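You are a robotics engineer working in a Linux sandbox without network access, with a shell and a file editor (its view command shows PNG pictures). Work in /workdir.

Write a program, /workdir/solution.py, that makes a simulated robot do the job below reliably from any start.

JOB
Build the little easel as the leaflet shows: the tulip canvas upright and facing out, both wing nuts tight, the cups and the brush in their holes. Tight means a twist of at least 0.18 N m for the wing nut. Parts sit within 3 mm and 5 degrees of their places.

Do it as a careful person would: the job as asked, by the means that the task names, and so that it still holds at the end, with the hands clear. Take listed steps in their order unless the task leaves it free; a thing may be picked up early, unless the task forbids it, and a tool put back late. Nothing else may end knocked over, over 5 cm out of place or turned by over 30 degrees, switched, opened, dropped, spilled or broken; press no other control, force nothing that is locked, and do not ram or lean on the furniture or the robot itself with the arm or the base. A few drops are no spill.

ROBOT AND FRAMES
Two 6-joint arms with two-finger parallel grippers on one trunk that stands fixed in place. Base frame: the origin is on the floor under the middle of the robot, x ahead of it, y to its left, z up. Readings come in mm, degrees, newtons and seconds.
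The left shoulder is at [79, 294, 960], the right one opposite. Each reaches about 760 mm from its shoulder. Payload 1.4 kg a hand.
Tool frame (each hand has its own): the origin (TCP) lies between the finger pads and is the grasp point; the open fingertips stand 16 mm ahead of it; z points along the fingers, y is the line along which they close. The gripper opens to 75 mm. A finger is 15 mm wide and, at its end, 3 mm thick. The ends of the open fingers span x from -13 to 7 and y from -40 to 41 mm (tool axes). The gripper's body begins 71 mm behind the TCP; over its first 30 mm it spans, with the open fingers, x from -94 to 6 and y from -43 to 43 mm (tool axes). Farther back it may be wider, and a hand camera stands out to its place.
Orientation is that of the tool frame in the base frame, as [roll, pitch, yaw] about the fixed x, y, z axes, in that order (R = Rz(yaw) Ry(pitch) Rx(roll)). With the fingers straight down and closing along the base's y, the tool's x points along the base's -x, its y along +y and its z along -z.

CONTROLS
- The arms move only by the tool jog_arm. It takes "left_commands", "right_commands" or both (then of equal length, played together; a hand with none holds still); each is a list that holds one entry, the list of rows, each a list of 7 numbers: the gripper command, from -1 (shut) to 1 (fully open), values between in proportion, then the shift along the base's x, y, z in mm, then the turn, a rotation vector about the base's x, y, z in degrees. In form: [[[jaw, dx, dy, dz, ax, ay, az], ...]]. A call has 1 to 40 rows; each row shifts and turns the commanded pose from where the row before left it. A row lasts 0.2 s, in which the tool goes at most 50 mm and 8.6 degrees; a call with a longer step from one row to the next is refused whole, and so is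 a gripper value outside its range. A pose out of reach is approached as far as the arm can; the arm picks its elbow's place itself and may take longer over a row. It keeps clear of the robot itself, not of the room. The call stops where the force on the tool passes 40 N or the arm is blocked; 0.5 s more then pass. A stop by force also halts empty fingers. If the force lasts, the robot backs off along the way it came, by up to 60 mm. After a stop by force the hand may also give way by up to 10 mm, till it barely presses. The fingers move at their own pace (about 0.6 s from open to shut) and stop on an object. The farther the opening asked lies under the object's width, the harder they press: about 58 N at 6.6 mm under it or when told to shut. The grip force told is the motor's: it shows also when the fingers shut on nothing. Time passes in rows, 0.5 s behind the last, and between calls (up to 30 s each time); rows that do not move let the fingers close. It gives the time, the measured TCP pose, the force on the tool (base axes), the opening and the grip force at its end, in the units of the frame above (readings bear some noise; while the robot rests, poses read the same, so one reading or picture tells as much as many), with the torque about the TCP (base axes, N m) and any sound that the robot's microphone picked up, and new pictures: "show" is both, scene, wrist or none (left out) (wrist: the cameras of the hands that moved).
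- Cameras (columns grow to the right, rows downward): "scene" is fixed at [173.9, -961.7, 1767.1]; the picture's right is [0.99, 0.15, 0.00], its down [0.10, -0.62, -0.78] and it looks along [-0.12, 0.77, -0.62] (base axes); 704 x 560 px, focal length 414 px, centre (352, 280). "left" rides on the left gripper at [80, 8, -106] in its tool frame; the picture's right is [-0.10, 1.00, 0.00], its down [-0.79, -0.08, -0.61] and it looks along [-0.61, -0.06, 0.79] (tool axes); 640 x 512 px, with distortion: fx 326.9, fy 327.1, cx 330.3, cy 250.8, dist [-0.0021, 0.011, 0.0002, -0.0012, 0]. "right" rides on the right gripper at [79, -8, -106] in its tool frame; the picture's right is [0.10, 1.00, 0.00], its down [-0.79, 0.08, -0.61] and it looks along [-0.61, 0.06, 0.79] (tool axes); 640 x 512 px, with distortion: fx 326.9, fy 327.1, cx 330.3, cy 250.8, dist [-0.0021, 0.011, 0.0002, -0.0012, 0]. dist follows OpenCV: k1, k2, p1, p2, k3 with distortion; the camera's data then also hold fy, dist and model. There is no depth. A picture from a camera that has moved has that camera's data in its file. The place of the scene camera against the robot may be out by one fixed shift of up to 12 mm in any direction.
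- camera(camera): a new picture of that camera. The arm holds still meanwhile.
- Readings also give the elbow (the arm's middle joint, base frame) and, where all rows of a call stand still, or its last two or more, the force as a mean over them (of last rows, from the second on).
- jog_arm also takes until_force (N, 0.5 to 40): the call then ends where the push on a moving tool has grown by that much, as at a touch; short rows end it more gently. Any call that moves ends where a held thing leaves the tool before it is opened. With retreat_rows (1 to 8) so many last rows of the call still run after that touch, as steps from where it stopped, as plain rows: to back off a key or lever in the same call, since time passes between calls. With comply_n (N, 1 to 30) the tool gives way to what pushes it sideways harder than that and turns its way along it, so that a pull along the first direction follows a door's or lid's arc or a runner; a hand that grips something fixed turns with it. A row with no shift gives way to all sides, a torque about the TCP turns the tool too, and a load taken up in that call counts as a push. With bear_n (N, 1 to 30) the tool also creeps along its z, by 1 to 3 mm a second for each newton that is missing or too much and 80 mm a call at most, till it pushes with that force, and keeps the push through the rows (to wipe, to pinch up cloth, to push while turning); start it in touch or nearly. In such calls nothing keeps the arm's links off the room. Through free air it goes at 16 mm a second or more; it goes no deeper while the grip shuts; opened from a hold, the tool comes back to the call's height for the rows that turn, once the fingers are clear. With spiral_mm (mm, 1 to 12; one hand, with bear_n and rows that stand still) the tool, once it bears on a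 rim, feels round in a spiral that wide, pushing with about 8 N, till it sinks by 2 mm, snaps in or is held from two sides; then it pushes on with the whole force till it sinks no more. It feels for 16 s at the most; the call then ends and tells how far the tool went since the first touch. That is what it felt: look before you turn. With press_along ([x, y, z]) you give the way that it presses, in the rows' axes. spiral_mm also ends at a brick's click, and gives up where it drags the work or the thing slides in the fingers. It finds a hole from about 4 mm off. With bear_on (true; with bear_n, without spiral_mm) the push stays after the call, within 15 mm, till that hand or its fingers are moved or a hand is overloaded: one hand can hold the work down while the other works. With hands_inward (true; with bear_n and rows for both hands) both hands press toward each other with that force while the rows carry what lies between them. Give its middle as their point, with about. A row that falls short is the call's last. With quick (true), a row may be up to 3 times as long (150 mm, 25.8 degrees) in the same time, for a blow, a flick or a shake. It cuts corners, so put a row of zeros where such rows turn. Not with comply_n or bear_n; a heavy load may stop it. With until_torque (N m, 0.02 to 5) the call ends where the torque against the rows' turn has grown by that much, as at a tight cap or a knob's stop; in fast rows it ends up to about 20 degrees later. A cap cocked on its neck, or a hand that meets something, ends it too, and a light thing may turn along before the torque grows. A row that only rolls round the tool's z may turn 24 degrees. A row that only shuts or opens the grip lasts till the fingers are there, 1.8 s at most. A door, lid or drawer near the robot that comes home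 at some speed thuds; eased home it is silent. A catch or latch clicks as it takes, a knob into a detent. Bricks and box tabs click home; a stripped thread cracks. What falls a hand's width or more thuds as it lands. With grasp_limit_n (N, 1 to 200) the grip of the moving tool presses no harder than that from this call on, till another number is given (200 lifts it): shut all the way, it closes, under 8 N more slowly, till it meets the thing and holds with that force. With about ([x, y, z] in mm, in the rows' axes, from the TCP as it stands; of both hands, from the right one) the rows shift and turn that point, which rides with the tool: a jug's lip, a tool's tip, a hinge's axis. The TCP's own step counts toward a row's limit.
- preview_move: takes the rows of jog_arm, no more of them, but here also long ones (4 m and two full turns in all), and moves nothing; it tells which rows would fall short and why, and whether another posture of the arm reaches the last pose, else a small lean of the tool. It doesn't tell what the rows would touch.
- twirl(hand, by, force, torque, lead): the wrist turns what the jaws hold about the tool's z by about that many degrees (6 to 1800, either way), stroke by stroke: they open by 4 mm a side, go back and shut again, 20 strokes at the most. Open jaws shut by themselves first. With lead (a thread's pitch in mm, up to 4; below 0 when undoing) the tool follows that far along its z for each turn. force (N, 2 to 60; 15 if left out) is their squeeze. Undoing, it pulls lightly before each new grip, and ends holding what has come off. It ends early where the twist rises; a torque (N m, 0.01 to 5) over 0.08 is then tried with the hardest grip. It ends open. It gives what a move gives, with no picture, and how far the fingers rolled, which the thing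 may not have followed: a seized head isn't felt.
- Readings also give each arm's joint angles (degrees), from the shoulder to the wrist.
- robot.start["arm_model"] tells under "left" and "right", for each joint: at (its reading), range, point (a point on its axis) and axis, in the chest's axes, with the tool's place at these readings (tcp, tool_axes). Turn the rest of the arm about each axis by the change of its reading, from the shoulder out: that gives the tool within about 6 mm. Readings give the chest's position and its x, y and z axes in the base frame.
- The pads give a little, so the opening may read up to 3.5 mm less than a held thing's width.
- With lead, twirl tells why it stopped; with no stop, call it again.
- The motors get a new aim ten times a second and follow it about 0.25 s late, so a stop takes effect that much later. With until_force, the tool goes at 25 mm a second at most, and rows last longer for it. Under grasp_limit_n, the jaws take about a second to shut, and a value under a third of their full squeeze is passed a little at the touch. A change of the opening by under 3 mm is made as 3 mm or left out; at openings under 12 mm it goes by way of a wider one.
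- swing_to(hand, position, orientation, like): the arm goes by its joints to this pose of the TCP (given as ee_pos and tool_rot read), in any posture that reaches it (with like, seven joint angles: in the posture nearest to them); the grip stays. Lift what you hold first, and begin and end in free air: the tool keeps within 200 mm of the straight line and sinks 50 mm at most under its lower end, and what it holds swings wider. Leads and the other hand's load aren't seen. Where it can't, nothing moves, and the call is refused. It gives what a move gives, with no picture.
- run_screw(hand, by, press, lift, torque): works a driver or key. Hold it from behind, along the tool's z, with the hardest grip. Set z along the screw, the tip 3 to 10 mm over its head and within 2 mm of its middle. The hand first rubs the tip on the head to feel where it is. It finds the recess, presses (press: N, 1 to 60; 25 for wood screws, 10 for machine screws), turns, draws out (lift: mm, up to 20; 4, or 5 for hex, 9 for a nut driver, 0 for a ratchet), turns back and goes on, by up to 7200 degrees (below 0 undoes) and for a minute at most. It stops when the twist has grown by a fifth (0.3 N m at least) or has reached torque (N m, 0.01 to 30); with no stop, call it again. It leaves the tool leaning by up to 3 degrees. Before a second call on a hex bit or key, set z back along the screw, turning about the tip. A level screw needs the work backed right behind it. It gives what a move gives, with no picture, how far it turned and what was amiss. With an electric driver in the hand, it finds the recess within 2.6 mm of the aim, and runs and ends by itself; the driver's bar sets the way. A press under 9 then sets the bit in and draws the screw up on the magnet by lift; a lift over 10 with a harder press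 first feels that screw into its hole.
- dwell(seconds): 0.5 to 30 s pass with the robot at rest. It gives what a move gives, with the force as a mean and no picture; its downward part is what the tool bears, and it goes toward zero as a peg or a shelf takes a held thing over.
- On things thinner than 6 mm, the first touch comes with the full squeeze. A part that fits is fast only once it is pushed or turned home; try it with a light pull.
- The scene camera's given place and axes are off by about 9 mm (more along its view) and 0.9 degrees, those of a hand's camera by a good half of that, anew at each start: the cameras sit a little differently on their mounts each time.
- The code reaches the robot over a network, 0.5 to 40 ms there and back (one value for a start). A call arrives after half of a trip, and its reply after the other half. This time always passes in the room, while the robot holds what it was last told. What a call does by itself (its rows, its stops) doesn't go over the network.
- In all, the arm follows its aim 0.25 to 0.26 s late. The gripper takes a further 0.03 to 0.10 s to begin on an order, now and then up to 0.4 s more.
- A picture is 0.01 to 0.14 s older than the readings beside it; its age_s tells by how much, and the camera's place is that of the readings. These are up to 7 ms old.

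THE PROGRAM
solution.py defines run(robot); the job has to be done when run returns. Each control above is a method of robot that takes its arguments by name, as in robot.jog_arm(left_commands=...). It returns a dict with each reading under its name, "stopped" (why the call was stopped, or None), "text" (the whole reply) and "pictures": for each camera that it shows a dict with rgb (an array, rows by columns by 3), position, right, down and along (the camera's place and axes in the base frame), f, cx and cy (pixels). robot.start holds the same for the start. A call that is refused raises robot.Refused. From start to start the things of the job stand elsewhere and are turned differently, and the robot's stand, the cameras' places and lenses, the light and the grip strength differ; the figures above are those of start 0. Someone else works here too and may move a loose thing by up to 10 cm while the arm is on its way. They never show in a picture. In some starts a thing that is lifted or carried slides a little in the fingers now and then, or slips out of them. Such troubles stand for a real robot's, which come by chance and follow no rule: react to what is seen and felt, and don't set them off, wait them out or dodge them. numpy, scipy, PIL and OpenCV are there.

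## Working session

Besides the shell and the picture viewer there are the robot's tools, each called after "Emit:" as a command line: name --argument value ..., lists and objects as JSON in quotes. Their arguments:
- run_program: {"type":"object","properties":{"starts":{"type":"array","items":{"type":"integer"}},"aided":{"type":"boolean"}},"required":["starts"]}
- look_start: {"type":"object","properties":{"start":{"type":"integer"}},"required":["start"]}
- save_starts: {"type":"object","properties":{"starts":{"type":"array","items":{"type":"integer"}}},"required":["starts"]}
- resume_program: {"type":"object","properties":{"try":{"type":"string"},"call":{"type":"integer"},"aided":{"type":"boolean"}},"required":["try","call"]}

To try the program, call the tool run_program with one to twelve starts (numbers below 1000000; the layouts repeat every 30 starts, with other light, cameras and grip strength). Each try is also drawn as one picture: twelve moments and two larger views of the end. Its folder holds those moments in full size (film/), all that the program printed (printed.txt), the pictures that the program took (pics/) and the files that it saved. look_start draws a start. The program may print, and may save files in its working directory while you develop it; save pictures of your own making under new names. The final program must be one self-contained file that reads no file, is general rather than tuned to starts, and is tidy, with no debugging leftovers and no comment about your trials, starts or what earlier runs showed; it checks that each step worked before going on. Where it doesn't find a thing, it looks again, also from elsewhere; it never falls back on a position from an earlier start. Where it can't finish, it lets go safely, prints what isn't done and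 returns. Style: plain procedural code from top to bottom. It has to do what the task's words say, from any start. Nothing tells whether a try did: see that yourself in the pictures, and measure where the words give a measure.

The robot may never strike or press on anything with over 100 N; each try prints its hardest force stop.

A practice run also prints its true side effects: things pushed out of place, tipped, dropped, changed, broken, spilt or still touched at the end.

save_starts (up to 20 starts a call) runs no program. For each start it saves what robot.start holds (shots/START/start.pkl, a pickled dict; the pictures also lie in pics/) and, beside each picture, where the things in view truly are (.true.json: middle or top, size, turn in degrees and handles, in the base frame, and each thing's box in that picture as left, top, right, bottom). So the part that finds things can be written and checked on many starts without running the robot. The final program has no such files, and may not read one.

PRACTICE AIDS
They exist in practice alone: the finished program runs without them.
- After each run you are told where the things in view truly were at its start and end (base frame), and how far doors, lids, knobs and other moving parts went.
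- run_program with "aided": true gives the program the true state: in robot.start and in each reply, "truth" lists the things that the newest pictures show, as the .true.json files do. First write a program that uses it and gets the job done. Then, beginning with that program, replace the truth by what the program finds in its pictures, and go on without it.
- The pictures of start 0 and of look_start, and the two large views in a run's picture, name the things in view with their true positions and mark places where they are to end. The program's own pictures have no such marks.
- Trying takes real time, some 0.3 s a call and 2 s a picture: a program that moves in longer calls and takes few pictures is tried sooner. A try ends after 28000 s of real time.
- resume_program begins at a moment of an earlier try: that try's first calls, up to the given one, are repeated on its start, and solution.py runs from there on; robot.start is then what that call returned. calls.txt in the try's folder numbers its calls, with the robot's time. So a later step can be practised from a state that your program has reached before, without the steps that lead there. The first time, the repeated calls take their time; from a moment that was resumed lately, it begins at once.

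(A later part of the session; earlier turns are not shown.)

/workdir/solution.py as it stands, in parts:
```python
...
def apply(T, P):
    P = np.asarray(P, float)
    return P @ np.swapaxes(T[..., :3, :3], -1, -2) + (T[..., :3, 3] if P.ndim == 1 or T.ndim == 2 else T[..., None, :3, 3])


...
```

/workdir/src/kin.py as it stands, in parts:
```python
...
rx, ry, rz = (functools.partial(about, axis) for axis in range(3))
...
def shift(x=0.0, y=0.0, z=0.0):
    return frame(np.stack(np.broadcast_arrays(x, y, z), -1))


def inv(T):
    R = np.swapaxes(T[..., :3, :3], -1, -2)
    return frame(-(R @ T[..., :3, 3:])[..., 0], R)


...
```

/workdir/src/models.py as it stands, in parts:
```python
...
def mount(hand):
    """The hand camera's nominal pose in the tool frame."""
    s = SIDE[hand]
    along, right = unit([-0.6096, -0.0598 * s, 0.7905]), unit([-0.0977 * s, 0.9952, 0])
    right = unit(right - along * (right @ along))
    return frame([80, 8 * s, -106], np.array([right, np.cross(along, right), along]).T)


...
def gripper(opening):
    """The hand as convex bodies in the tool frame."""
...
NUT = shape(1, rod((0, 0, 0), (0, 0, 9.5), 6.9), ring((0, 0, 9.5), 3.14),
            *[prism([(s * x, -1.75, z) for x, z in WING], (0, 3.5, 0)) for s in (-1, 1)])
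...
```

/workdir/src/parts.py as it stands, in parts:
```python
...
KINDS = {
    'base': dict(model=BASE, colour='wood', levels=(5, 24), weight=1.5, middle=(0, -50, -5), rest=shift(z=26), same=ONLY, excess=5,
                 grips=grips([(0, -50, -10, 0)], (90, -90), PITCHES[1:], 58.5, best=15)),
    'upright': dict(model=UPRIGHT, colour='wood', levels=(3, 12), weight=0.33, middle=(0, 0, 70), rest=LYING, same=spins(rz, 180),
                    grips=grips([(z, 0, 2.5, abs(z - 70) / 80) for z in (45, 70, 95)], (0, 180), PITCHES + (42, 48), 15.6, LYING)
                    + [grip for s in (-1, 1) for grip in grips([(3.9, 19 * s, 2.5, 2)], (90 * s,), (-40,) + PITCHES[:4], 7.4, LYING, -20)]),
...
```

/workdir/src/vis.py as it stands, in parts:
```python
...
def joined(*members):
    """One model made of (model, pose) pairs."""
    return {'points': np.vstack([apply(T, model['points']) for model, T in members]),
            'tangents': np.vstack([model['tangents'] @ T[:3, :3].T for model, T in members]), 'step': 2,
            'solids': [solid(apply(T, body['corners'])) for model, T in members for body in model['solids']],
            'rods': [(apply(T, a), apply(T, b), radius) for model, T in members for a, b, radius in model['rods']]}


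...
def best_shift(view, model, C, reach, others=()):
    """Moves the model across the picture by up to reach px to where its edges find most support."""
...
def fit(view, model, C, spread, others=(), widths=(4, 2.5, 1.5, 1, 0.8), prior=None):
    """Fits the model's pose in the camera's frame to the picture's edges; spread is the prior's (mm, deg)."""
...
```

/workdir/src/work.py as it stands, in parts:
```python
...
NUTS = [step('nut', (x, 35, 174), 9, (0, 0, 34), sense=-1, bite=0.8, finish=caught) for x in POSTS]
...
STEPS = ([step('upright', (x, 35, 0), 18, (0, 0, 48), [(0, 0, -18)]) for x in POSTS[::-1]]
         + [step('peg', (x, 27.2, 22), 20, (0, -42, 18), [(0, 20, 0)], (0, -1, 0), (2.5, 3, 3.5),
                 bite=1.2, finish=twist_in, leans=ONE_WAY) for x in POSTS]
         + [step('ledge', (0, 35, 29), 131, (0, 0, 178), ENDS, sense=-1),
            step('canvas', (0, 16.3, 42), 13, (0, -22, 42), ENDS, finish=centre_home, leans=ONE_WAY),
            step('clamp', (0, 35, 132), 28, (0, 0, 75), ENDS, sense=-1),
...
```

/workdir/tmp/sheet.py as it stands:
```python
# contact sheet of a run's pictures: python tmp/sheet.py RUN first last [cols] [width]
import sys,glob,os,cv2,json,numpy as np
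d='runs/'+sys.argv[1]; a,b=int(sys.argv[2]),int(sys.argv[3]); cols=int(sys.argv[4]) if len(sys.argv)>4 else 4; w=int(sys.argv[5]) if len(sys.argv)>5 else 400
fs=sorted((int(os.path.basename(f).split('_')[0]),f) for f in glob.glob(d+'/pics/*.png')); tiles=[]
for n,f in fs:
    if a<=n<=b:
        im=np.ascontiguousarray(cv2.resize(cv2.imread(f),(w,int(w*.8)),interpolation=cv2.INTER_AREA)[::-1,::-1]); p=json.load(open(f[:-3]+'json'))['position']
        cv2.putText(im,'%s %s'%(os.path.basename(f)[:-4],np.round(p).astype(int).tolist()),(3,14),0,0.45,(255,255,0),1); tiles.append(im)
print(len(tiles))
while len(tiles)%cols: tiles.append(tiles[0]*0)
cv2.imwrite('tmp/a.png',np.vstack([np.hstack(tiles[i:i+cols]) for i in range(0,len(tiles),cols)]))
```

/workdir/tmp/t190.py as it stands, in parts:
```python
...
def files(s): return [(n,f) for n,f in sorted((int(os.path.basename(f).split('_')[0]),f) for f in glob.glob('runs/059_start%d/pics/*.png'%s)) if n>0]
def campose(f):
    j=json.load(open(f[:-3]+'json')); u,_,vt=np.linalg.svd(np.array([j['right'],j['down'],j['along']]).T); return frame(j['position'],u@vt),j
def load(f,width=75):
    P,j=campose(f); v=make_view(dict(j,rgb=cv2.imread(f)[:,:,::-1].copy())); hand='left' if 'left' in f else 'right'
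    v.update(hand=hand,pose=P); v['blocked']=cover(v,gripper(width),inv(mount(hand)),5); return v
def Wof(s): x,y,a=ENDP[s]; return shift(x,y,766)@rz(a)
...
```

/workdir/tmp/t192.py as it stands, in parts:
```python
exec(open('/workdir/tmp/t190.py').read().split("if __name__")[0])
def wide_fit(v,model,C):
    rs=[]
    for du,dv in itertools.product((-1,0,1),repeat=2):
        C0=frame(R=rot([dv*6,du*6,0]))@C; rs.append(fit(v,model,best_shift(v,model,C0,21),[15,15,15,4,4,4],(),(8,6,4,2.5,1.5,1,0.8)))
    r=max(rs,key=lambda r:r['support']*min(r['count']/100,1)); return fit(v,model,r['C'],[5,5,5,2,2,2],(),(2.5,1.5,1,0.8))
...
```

View /workdir/tmp/a.png

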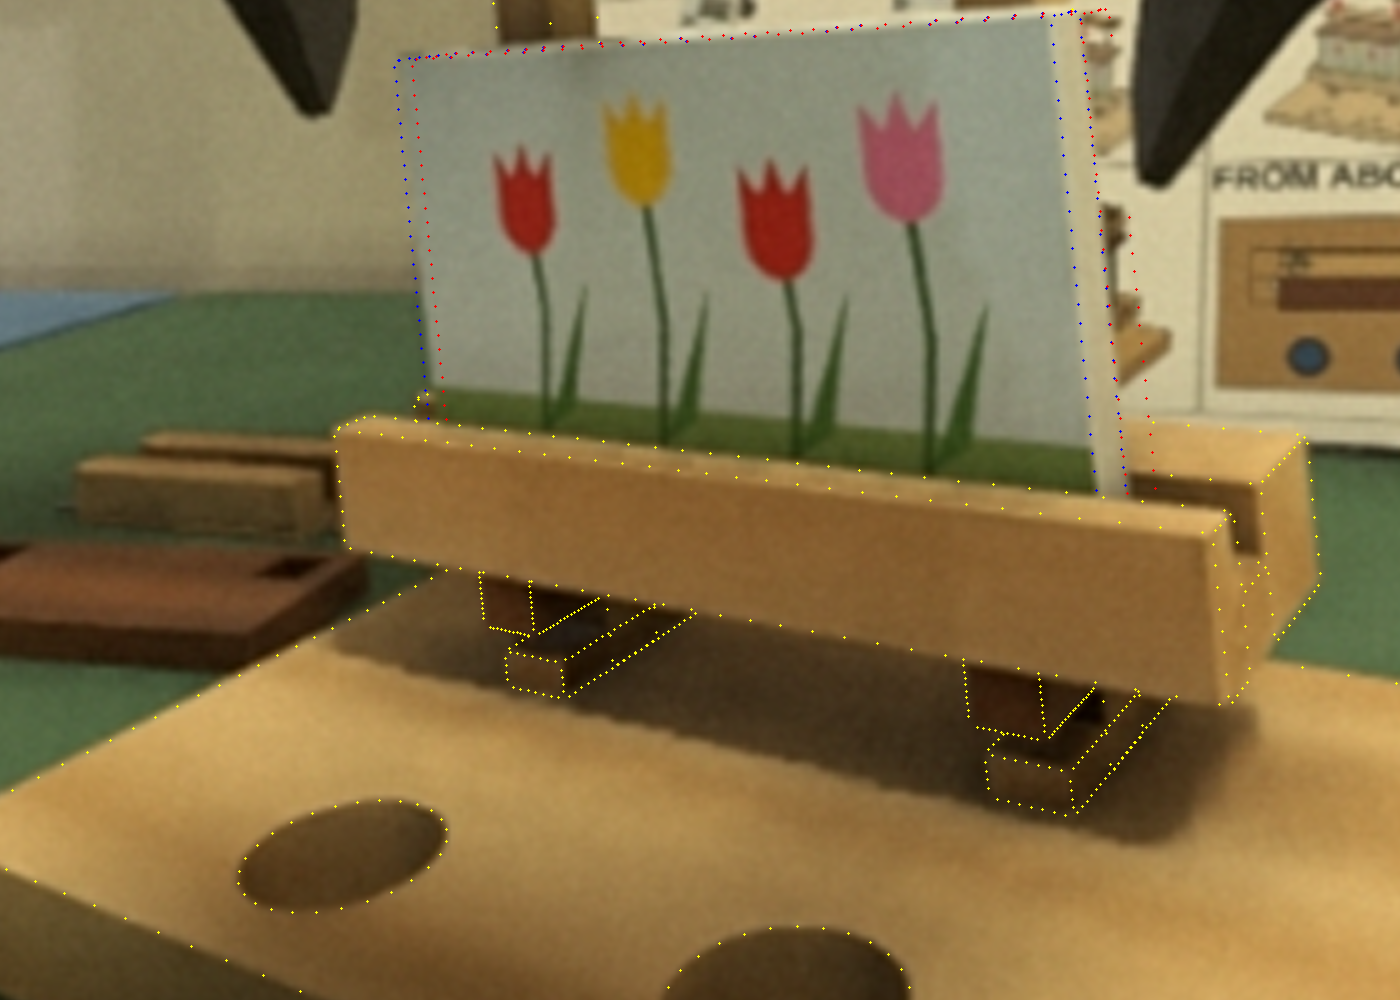

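```bash
cd /workdir; export OMP_NUM_THREADS=1; ls -l --time-style=full-iso runs/059_start39[01]/film.png runs/059_start406/film.png | awk '{print $6,$7,$9}'; cat > tmp/t195.py <<'E'
exec(open('/workdir/tmp/t192.py').read().rsplit("if __name__",1)[0])
TOP=joined(*[(KINDS[st['kind']]['model'],st['goal']) for st in STEPS[6:10]])
for s,n,k in ((391,875,1),(391,880,1),(391,689,0),(399,876,1),(405,797,1),(403,930,1),(390,815,1)):
    W=Wof(s); F=dict(files(s)); v=load(F[n],14); P=v['pose']; st=NUTS[k]
    rs=[]
    for dx,dy in itertools.product((-30,0,30),repeat=2): rs.append(wide_fit(v,TOP,inv(P)@shift(dx,dy)@W))
    r=max(rs,key=lambda r:r['support']*min(r['count']/200,1))
    T=inv(r['C'])@inv(mount(v['hand'])); yaw=np.degrees(np.arctan2(T[1,1],T[0,1]))+90
    b=max((fit(v,NUT,best_shift(v,NUT,r['C']@shift(z=z)@st['goal']@rz(yaw),6),[0.4,0.4,3,5,5,5],(),(3,2,1.5,1,0.8),r['C']@shift(z=z)@st['goal']@rz(yaw)) for z in (4,6,8,15)),key=lambda r:r['support']); X=inv(r['C']@st['goal'])@b['C']
    line=s,n,'top %.2f nut %.2f'%(r['support'],b['support']),X[:3,3].round(1),np.degrees(X[:2,2]).round(1)
    if n+1 in F and s==391:
        v2=load(F[n+1]); r2=max((wide_fit(v2,TOP,inv(v2['pose'])@shift(dx,dy)@W) for dx,dy in itertools.product((-30,0,30),repeat=2)),key=lambda r:r['support']*min(r['count']/200,1))
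        oth=[(gripper(14),r2['C']@T)]
        b2=fit(v2,NUT,r2['C']@st['goal']@X,[1.5,1.5,1.5,4,4,4],oth,(3,2,1.5,1,0.8)); X2=inv(r2['C']@st['goal'])@b2['C']; line+=('| other %.2f %.2f'%(r2['support'],b2['support']),X2[:3,3].round(1),np.degrees(X2[:2,2]).round(1))
    print(*line,flush=True)
E
timeout 200 python tmp/t195.py; grep -h "caught?" runs/04[5-9]*/log.txt runs/05[0-6]*/log.txt | awk '{printf "%.1f\n",$3}' | sort -n | uniq -c | tr '\n' ' '
```

```text
1970-01-01 00:00:00.000000000 runs/059_start390/film.png
1970-01-01 00:00:00.000000000 runs/059_start391/film.png
1970-01-01 00:00:00.000000000 runs/059_start406/film.png
391 875 top 0.65 nut 0.52 [-1.1 -0.4 17.2] [-6.8 -5.1] | other 0.55 0.68 [-0.5 -0.9 18.1] [-3.6 -8.5]
391 880 top 0.63 nut 0.65 [0.1 0.2 5.2] [-1.7  0.6] | other 0.56 0.53 [0.  1.6 5.4] [ 1.1 -7.3]
391 689 top 0.66 nut 0.65 [0.2 0.4 5.4] [ 0.2 -0.5] | other 0.66 0.44 [-0.2  1.2  5.6] [ 1.6 -3. ]
399 876 top 0.65 nut 0.74 [-0.   0.1  5.5] [3.5 1.4]
405 797 top 0.67 nut 0.73 [0.1 0.1 5.7] [2.7 2.1]
403 930 top 0.67 nut 0.77 [-0.   0.   5.8] [4.3 2.5]
390 815 top 0.64 nut 0.59 [0.3 0.3 5.3] [-1.3  2.4]
      1 2.8       1 4.1       1 4.2       1 4.3       1 4.4       1 4.6       1 4.8       1 5.0       1 5.1       6 5.2      15 5.3      23 5.4      43 5.5      30 5.6      16 5.7      11 5.8       1 5.9       2 6.0       2 6.1       2 6.8       1 7.8       2 8.2       6 8.3       5 8.4       5 8.5      12 8.6      15 8.7      13 8.8       6 8.9       2 9.0 
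```

```bash
cd /workdir; export OMP_NUM_THREADS=1; cmp solution.py runs/059_start399/solution.py && echo "identical to the file that was run"; grep -nE "open\(|pickle|imwrite|truth|log\(|log_|checkpoint|/workdir|import " solution.py | head -20; grep -niE "#.*(start [0-9]|trial|earlier run|tried)" solution.py; cat > tmp/t196.py <<'E'
exec(open('/workdir/tmp/t190.py').read().split("if __name__")[0])
def crop(s,n,f,p,half,size=260):
    P,j=campose(f); c=apply(inv(P)@Wof(s),p); u,w=327*c[:2]/c[2]+[j['cx'],j['cy']]
    if c[2]<60 or not(20<u<620 and 20<w<340): return None
    r=int(half*327/c[2]); im=cv2.copyMakeBorder(cv2.imread(f),r,r,r,r,0); t=cv2.resize(im[int(w):int(w)+2*r,int(u):int(u)+2*r],(size,size),interpolation=cv2.INTER_CUBIC)[::-1,::-1]
    t=np.ascontiguousarray((255*(t/255.)**0.7).astype(np.uint8)); cv2.putText(t,'%d %d'%(s,n),(3,14),0,0.5,(255,255,0),1); return t
rows=[]
def row(ts): ts=[t for t in ts if t is not None]; ts=ts[:6]; rows.append(np.hstack(ts+[np.zeros((260,260,3),np.uint8)]*(6-len(ts))))
for s in (393,396):
    fs=[(n,f) for n,f in files(s)[-26:] if apply(inv(Wof(s)),campose(f)[0][:3,3])[1]<-60]; row([crop(s,n,f,(-55,20,22),45) for n,f in fs[::-1][::2]])
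fs=[(n,f) for n,f in files(399) if 582<=n<=680]; ts=[t for t in (crop(399,n,f,(55,35,175),45) for n,f in fs) if t is not None]; print(len(ts),[n for n,f in fs]); row(ts); row(ts[6:])
cv2.imwrite('tmp/a.png',np.vstack(rows))
E
python tmp/t196.py
```

```text
identical to the file that was run
6:import contextlib
7:import functools
8:import itertools
10:import cv2
11:import numpy as np
12:from scipy.ndimage import minimum_filter1d
13:from scipy.spatial import ConvexHull
14:from scipy.spatial.transform import Rotation
309:    level = np.log(cv2.GaussianBlur(np.float32(view['rgb']), (0, 0), 0.7) + 15)
2115:# Each colour's log(red / green) and log(blue / green), less the table's, and how far each may stray from that.
2123:    level = np.log(cv2.GaussianBlur(np.float32(view['rgb']), (0, 0), 0.7) + 3)
2356:    level = np.log(sample(cv2.GaussianBlur(np.float32(view['rgb']), (0, 0), 0.7), uv[weight > 0]) + 3)
20 [582, 583, 589, 592, 603, 604, 607, 608, 615, 616, 622, 623, 626, 638, 639, 642, 643, 648, 649, 661, 671, 672, 675, 676, 679, 680]
```

View /workdir/tmp/a.png

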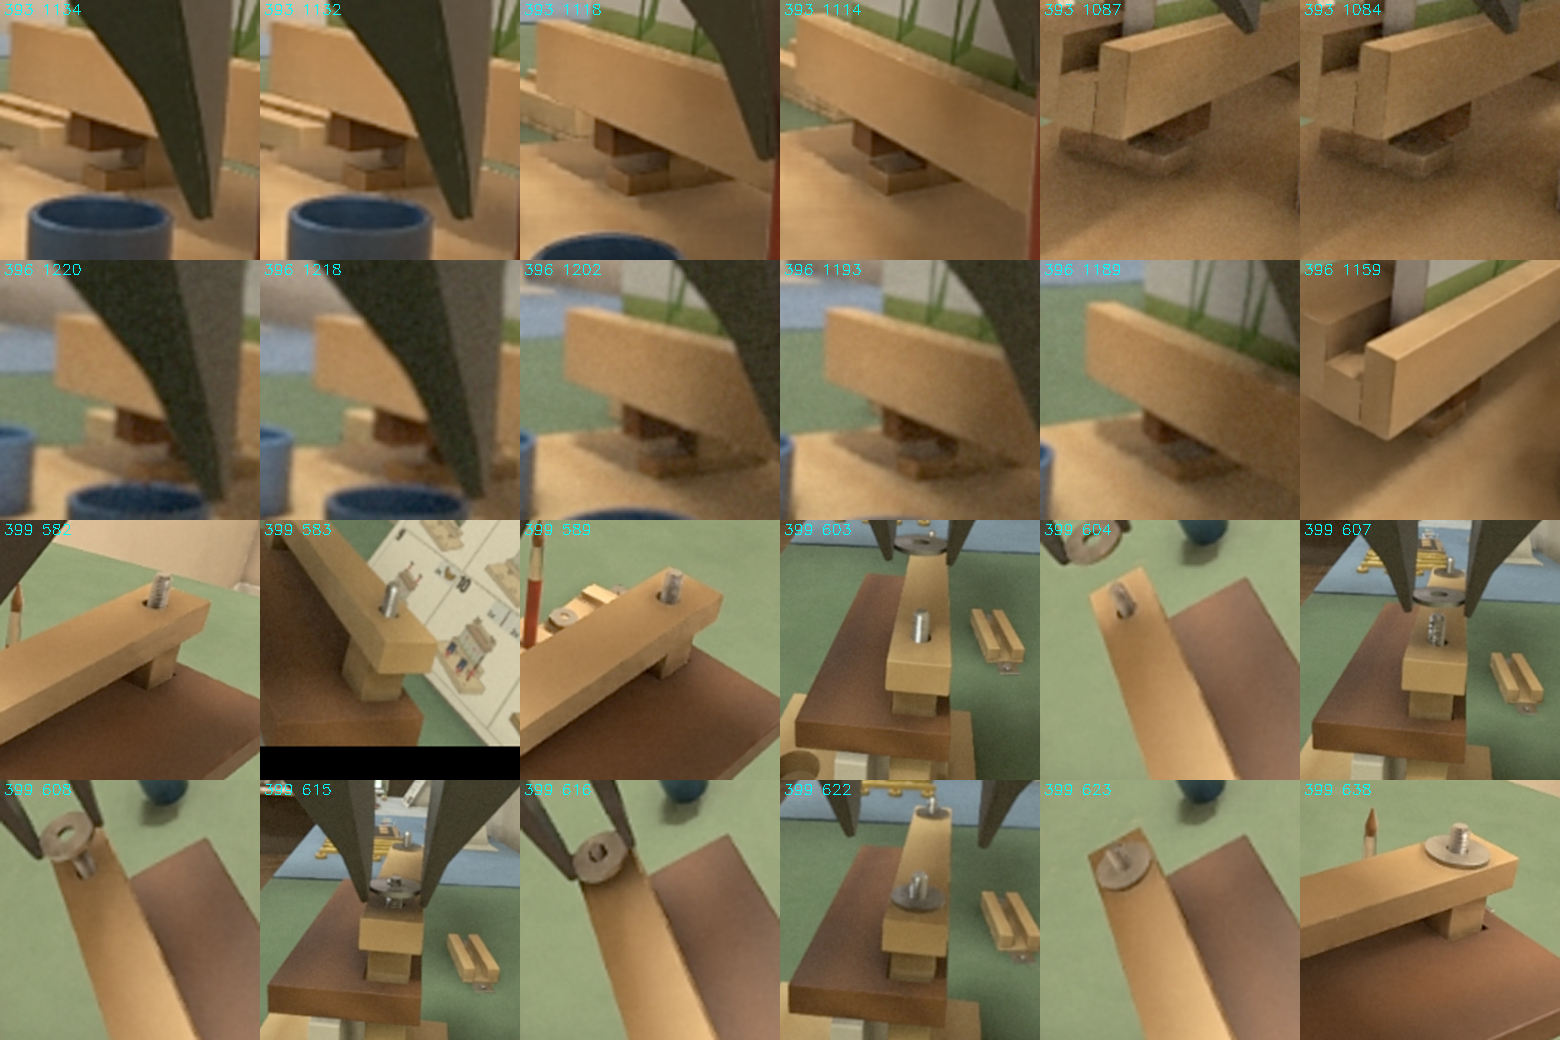

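```bash
cd /workdir; export OMP_NUM_THREADS=1; python tmp/sheet.py 059_start399 534 583 5 320
```

```text
18
```

View /workdir/tmp/a.png

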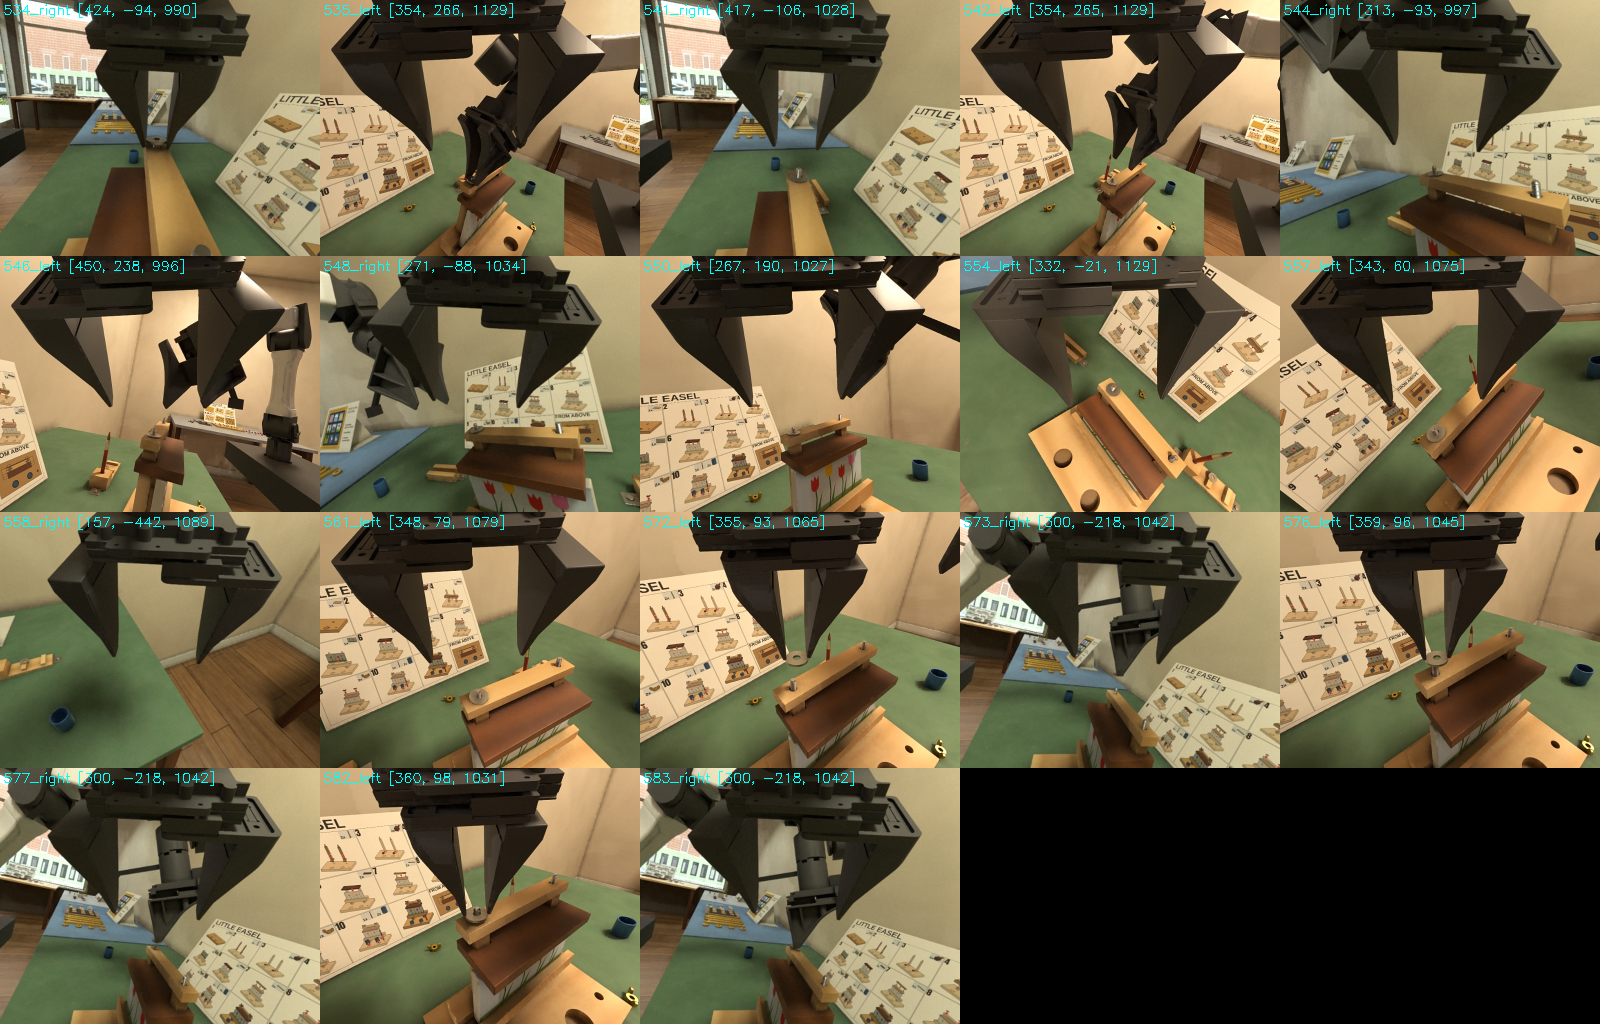

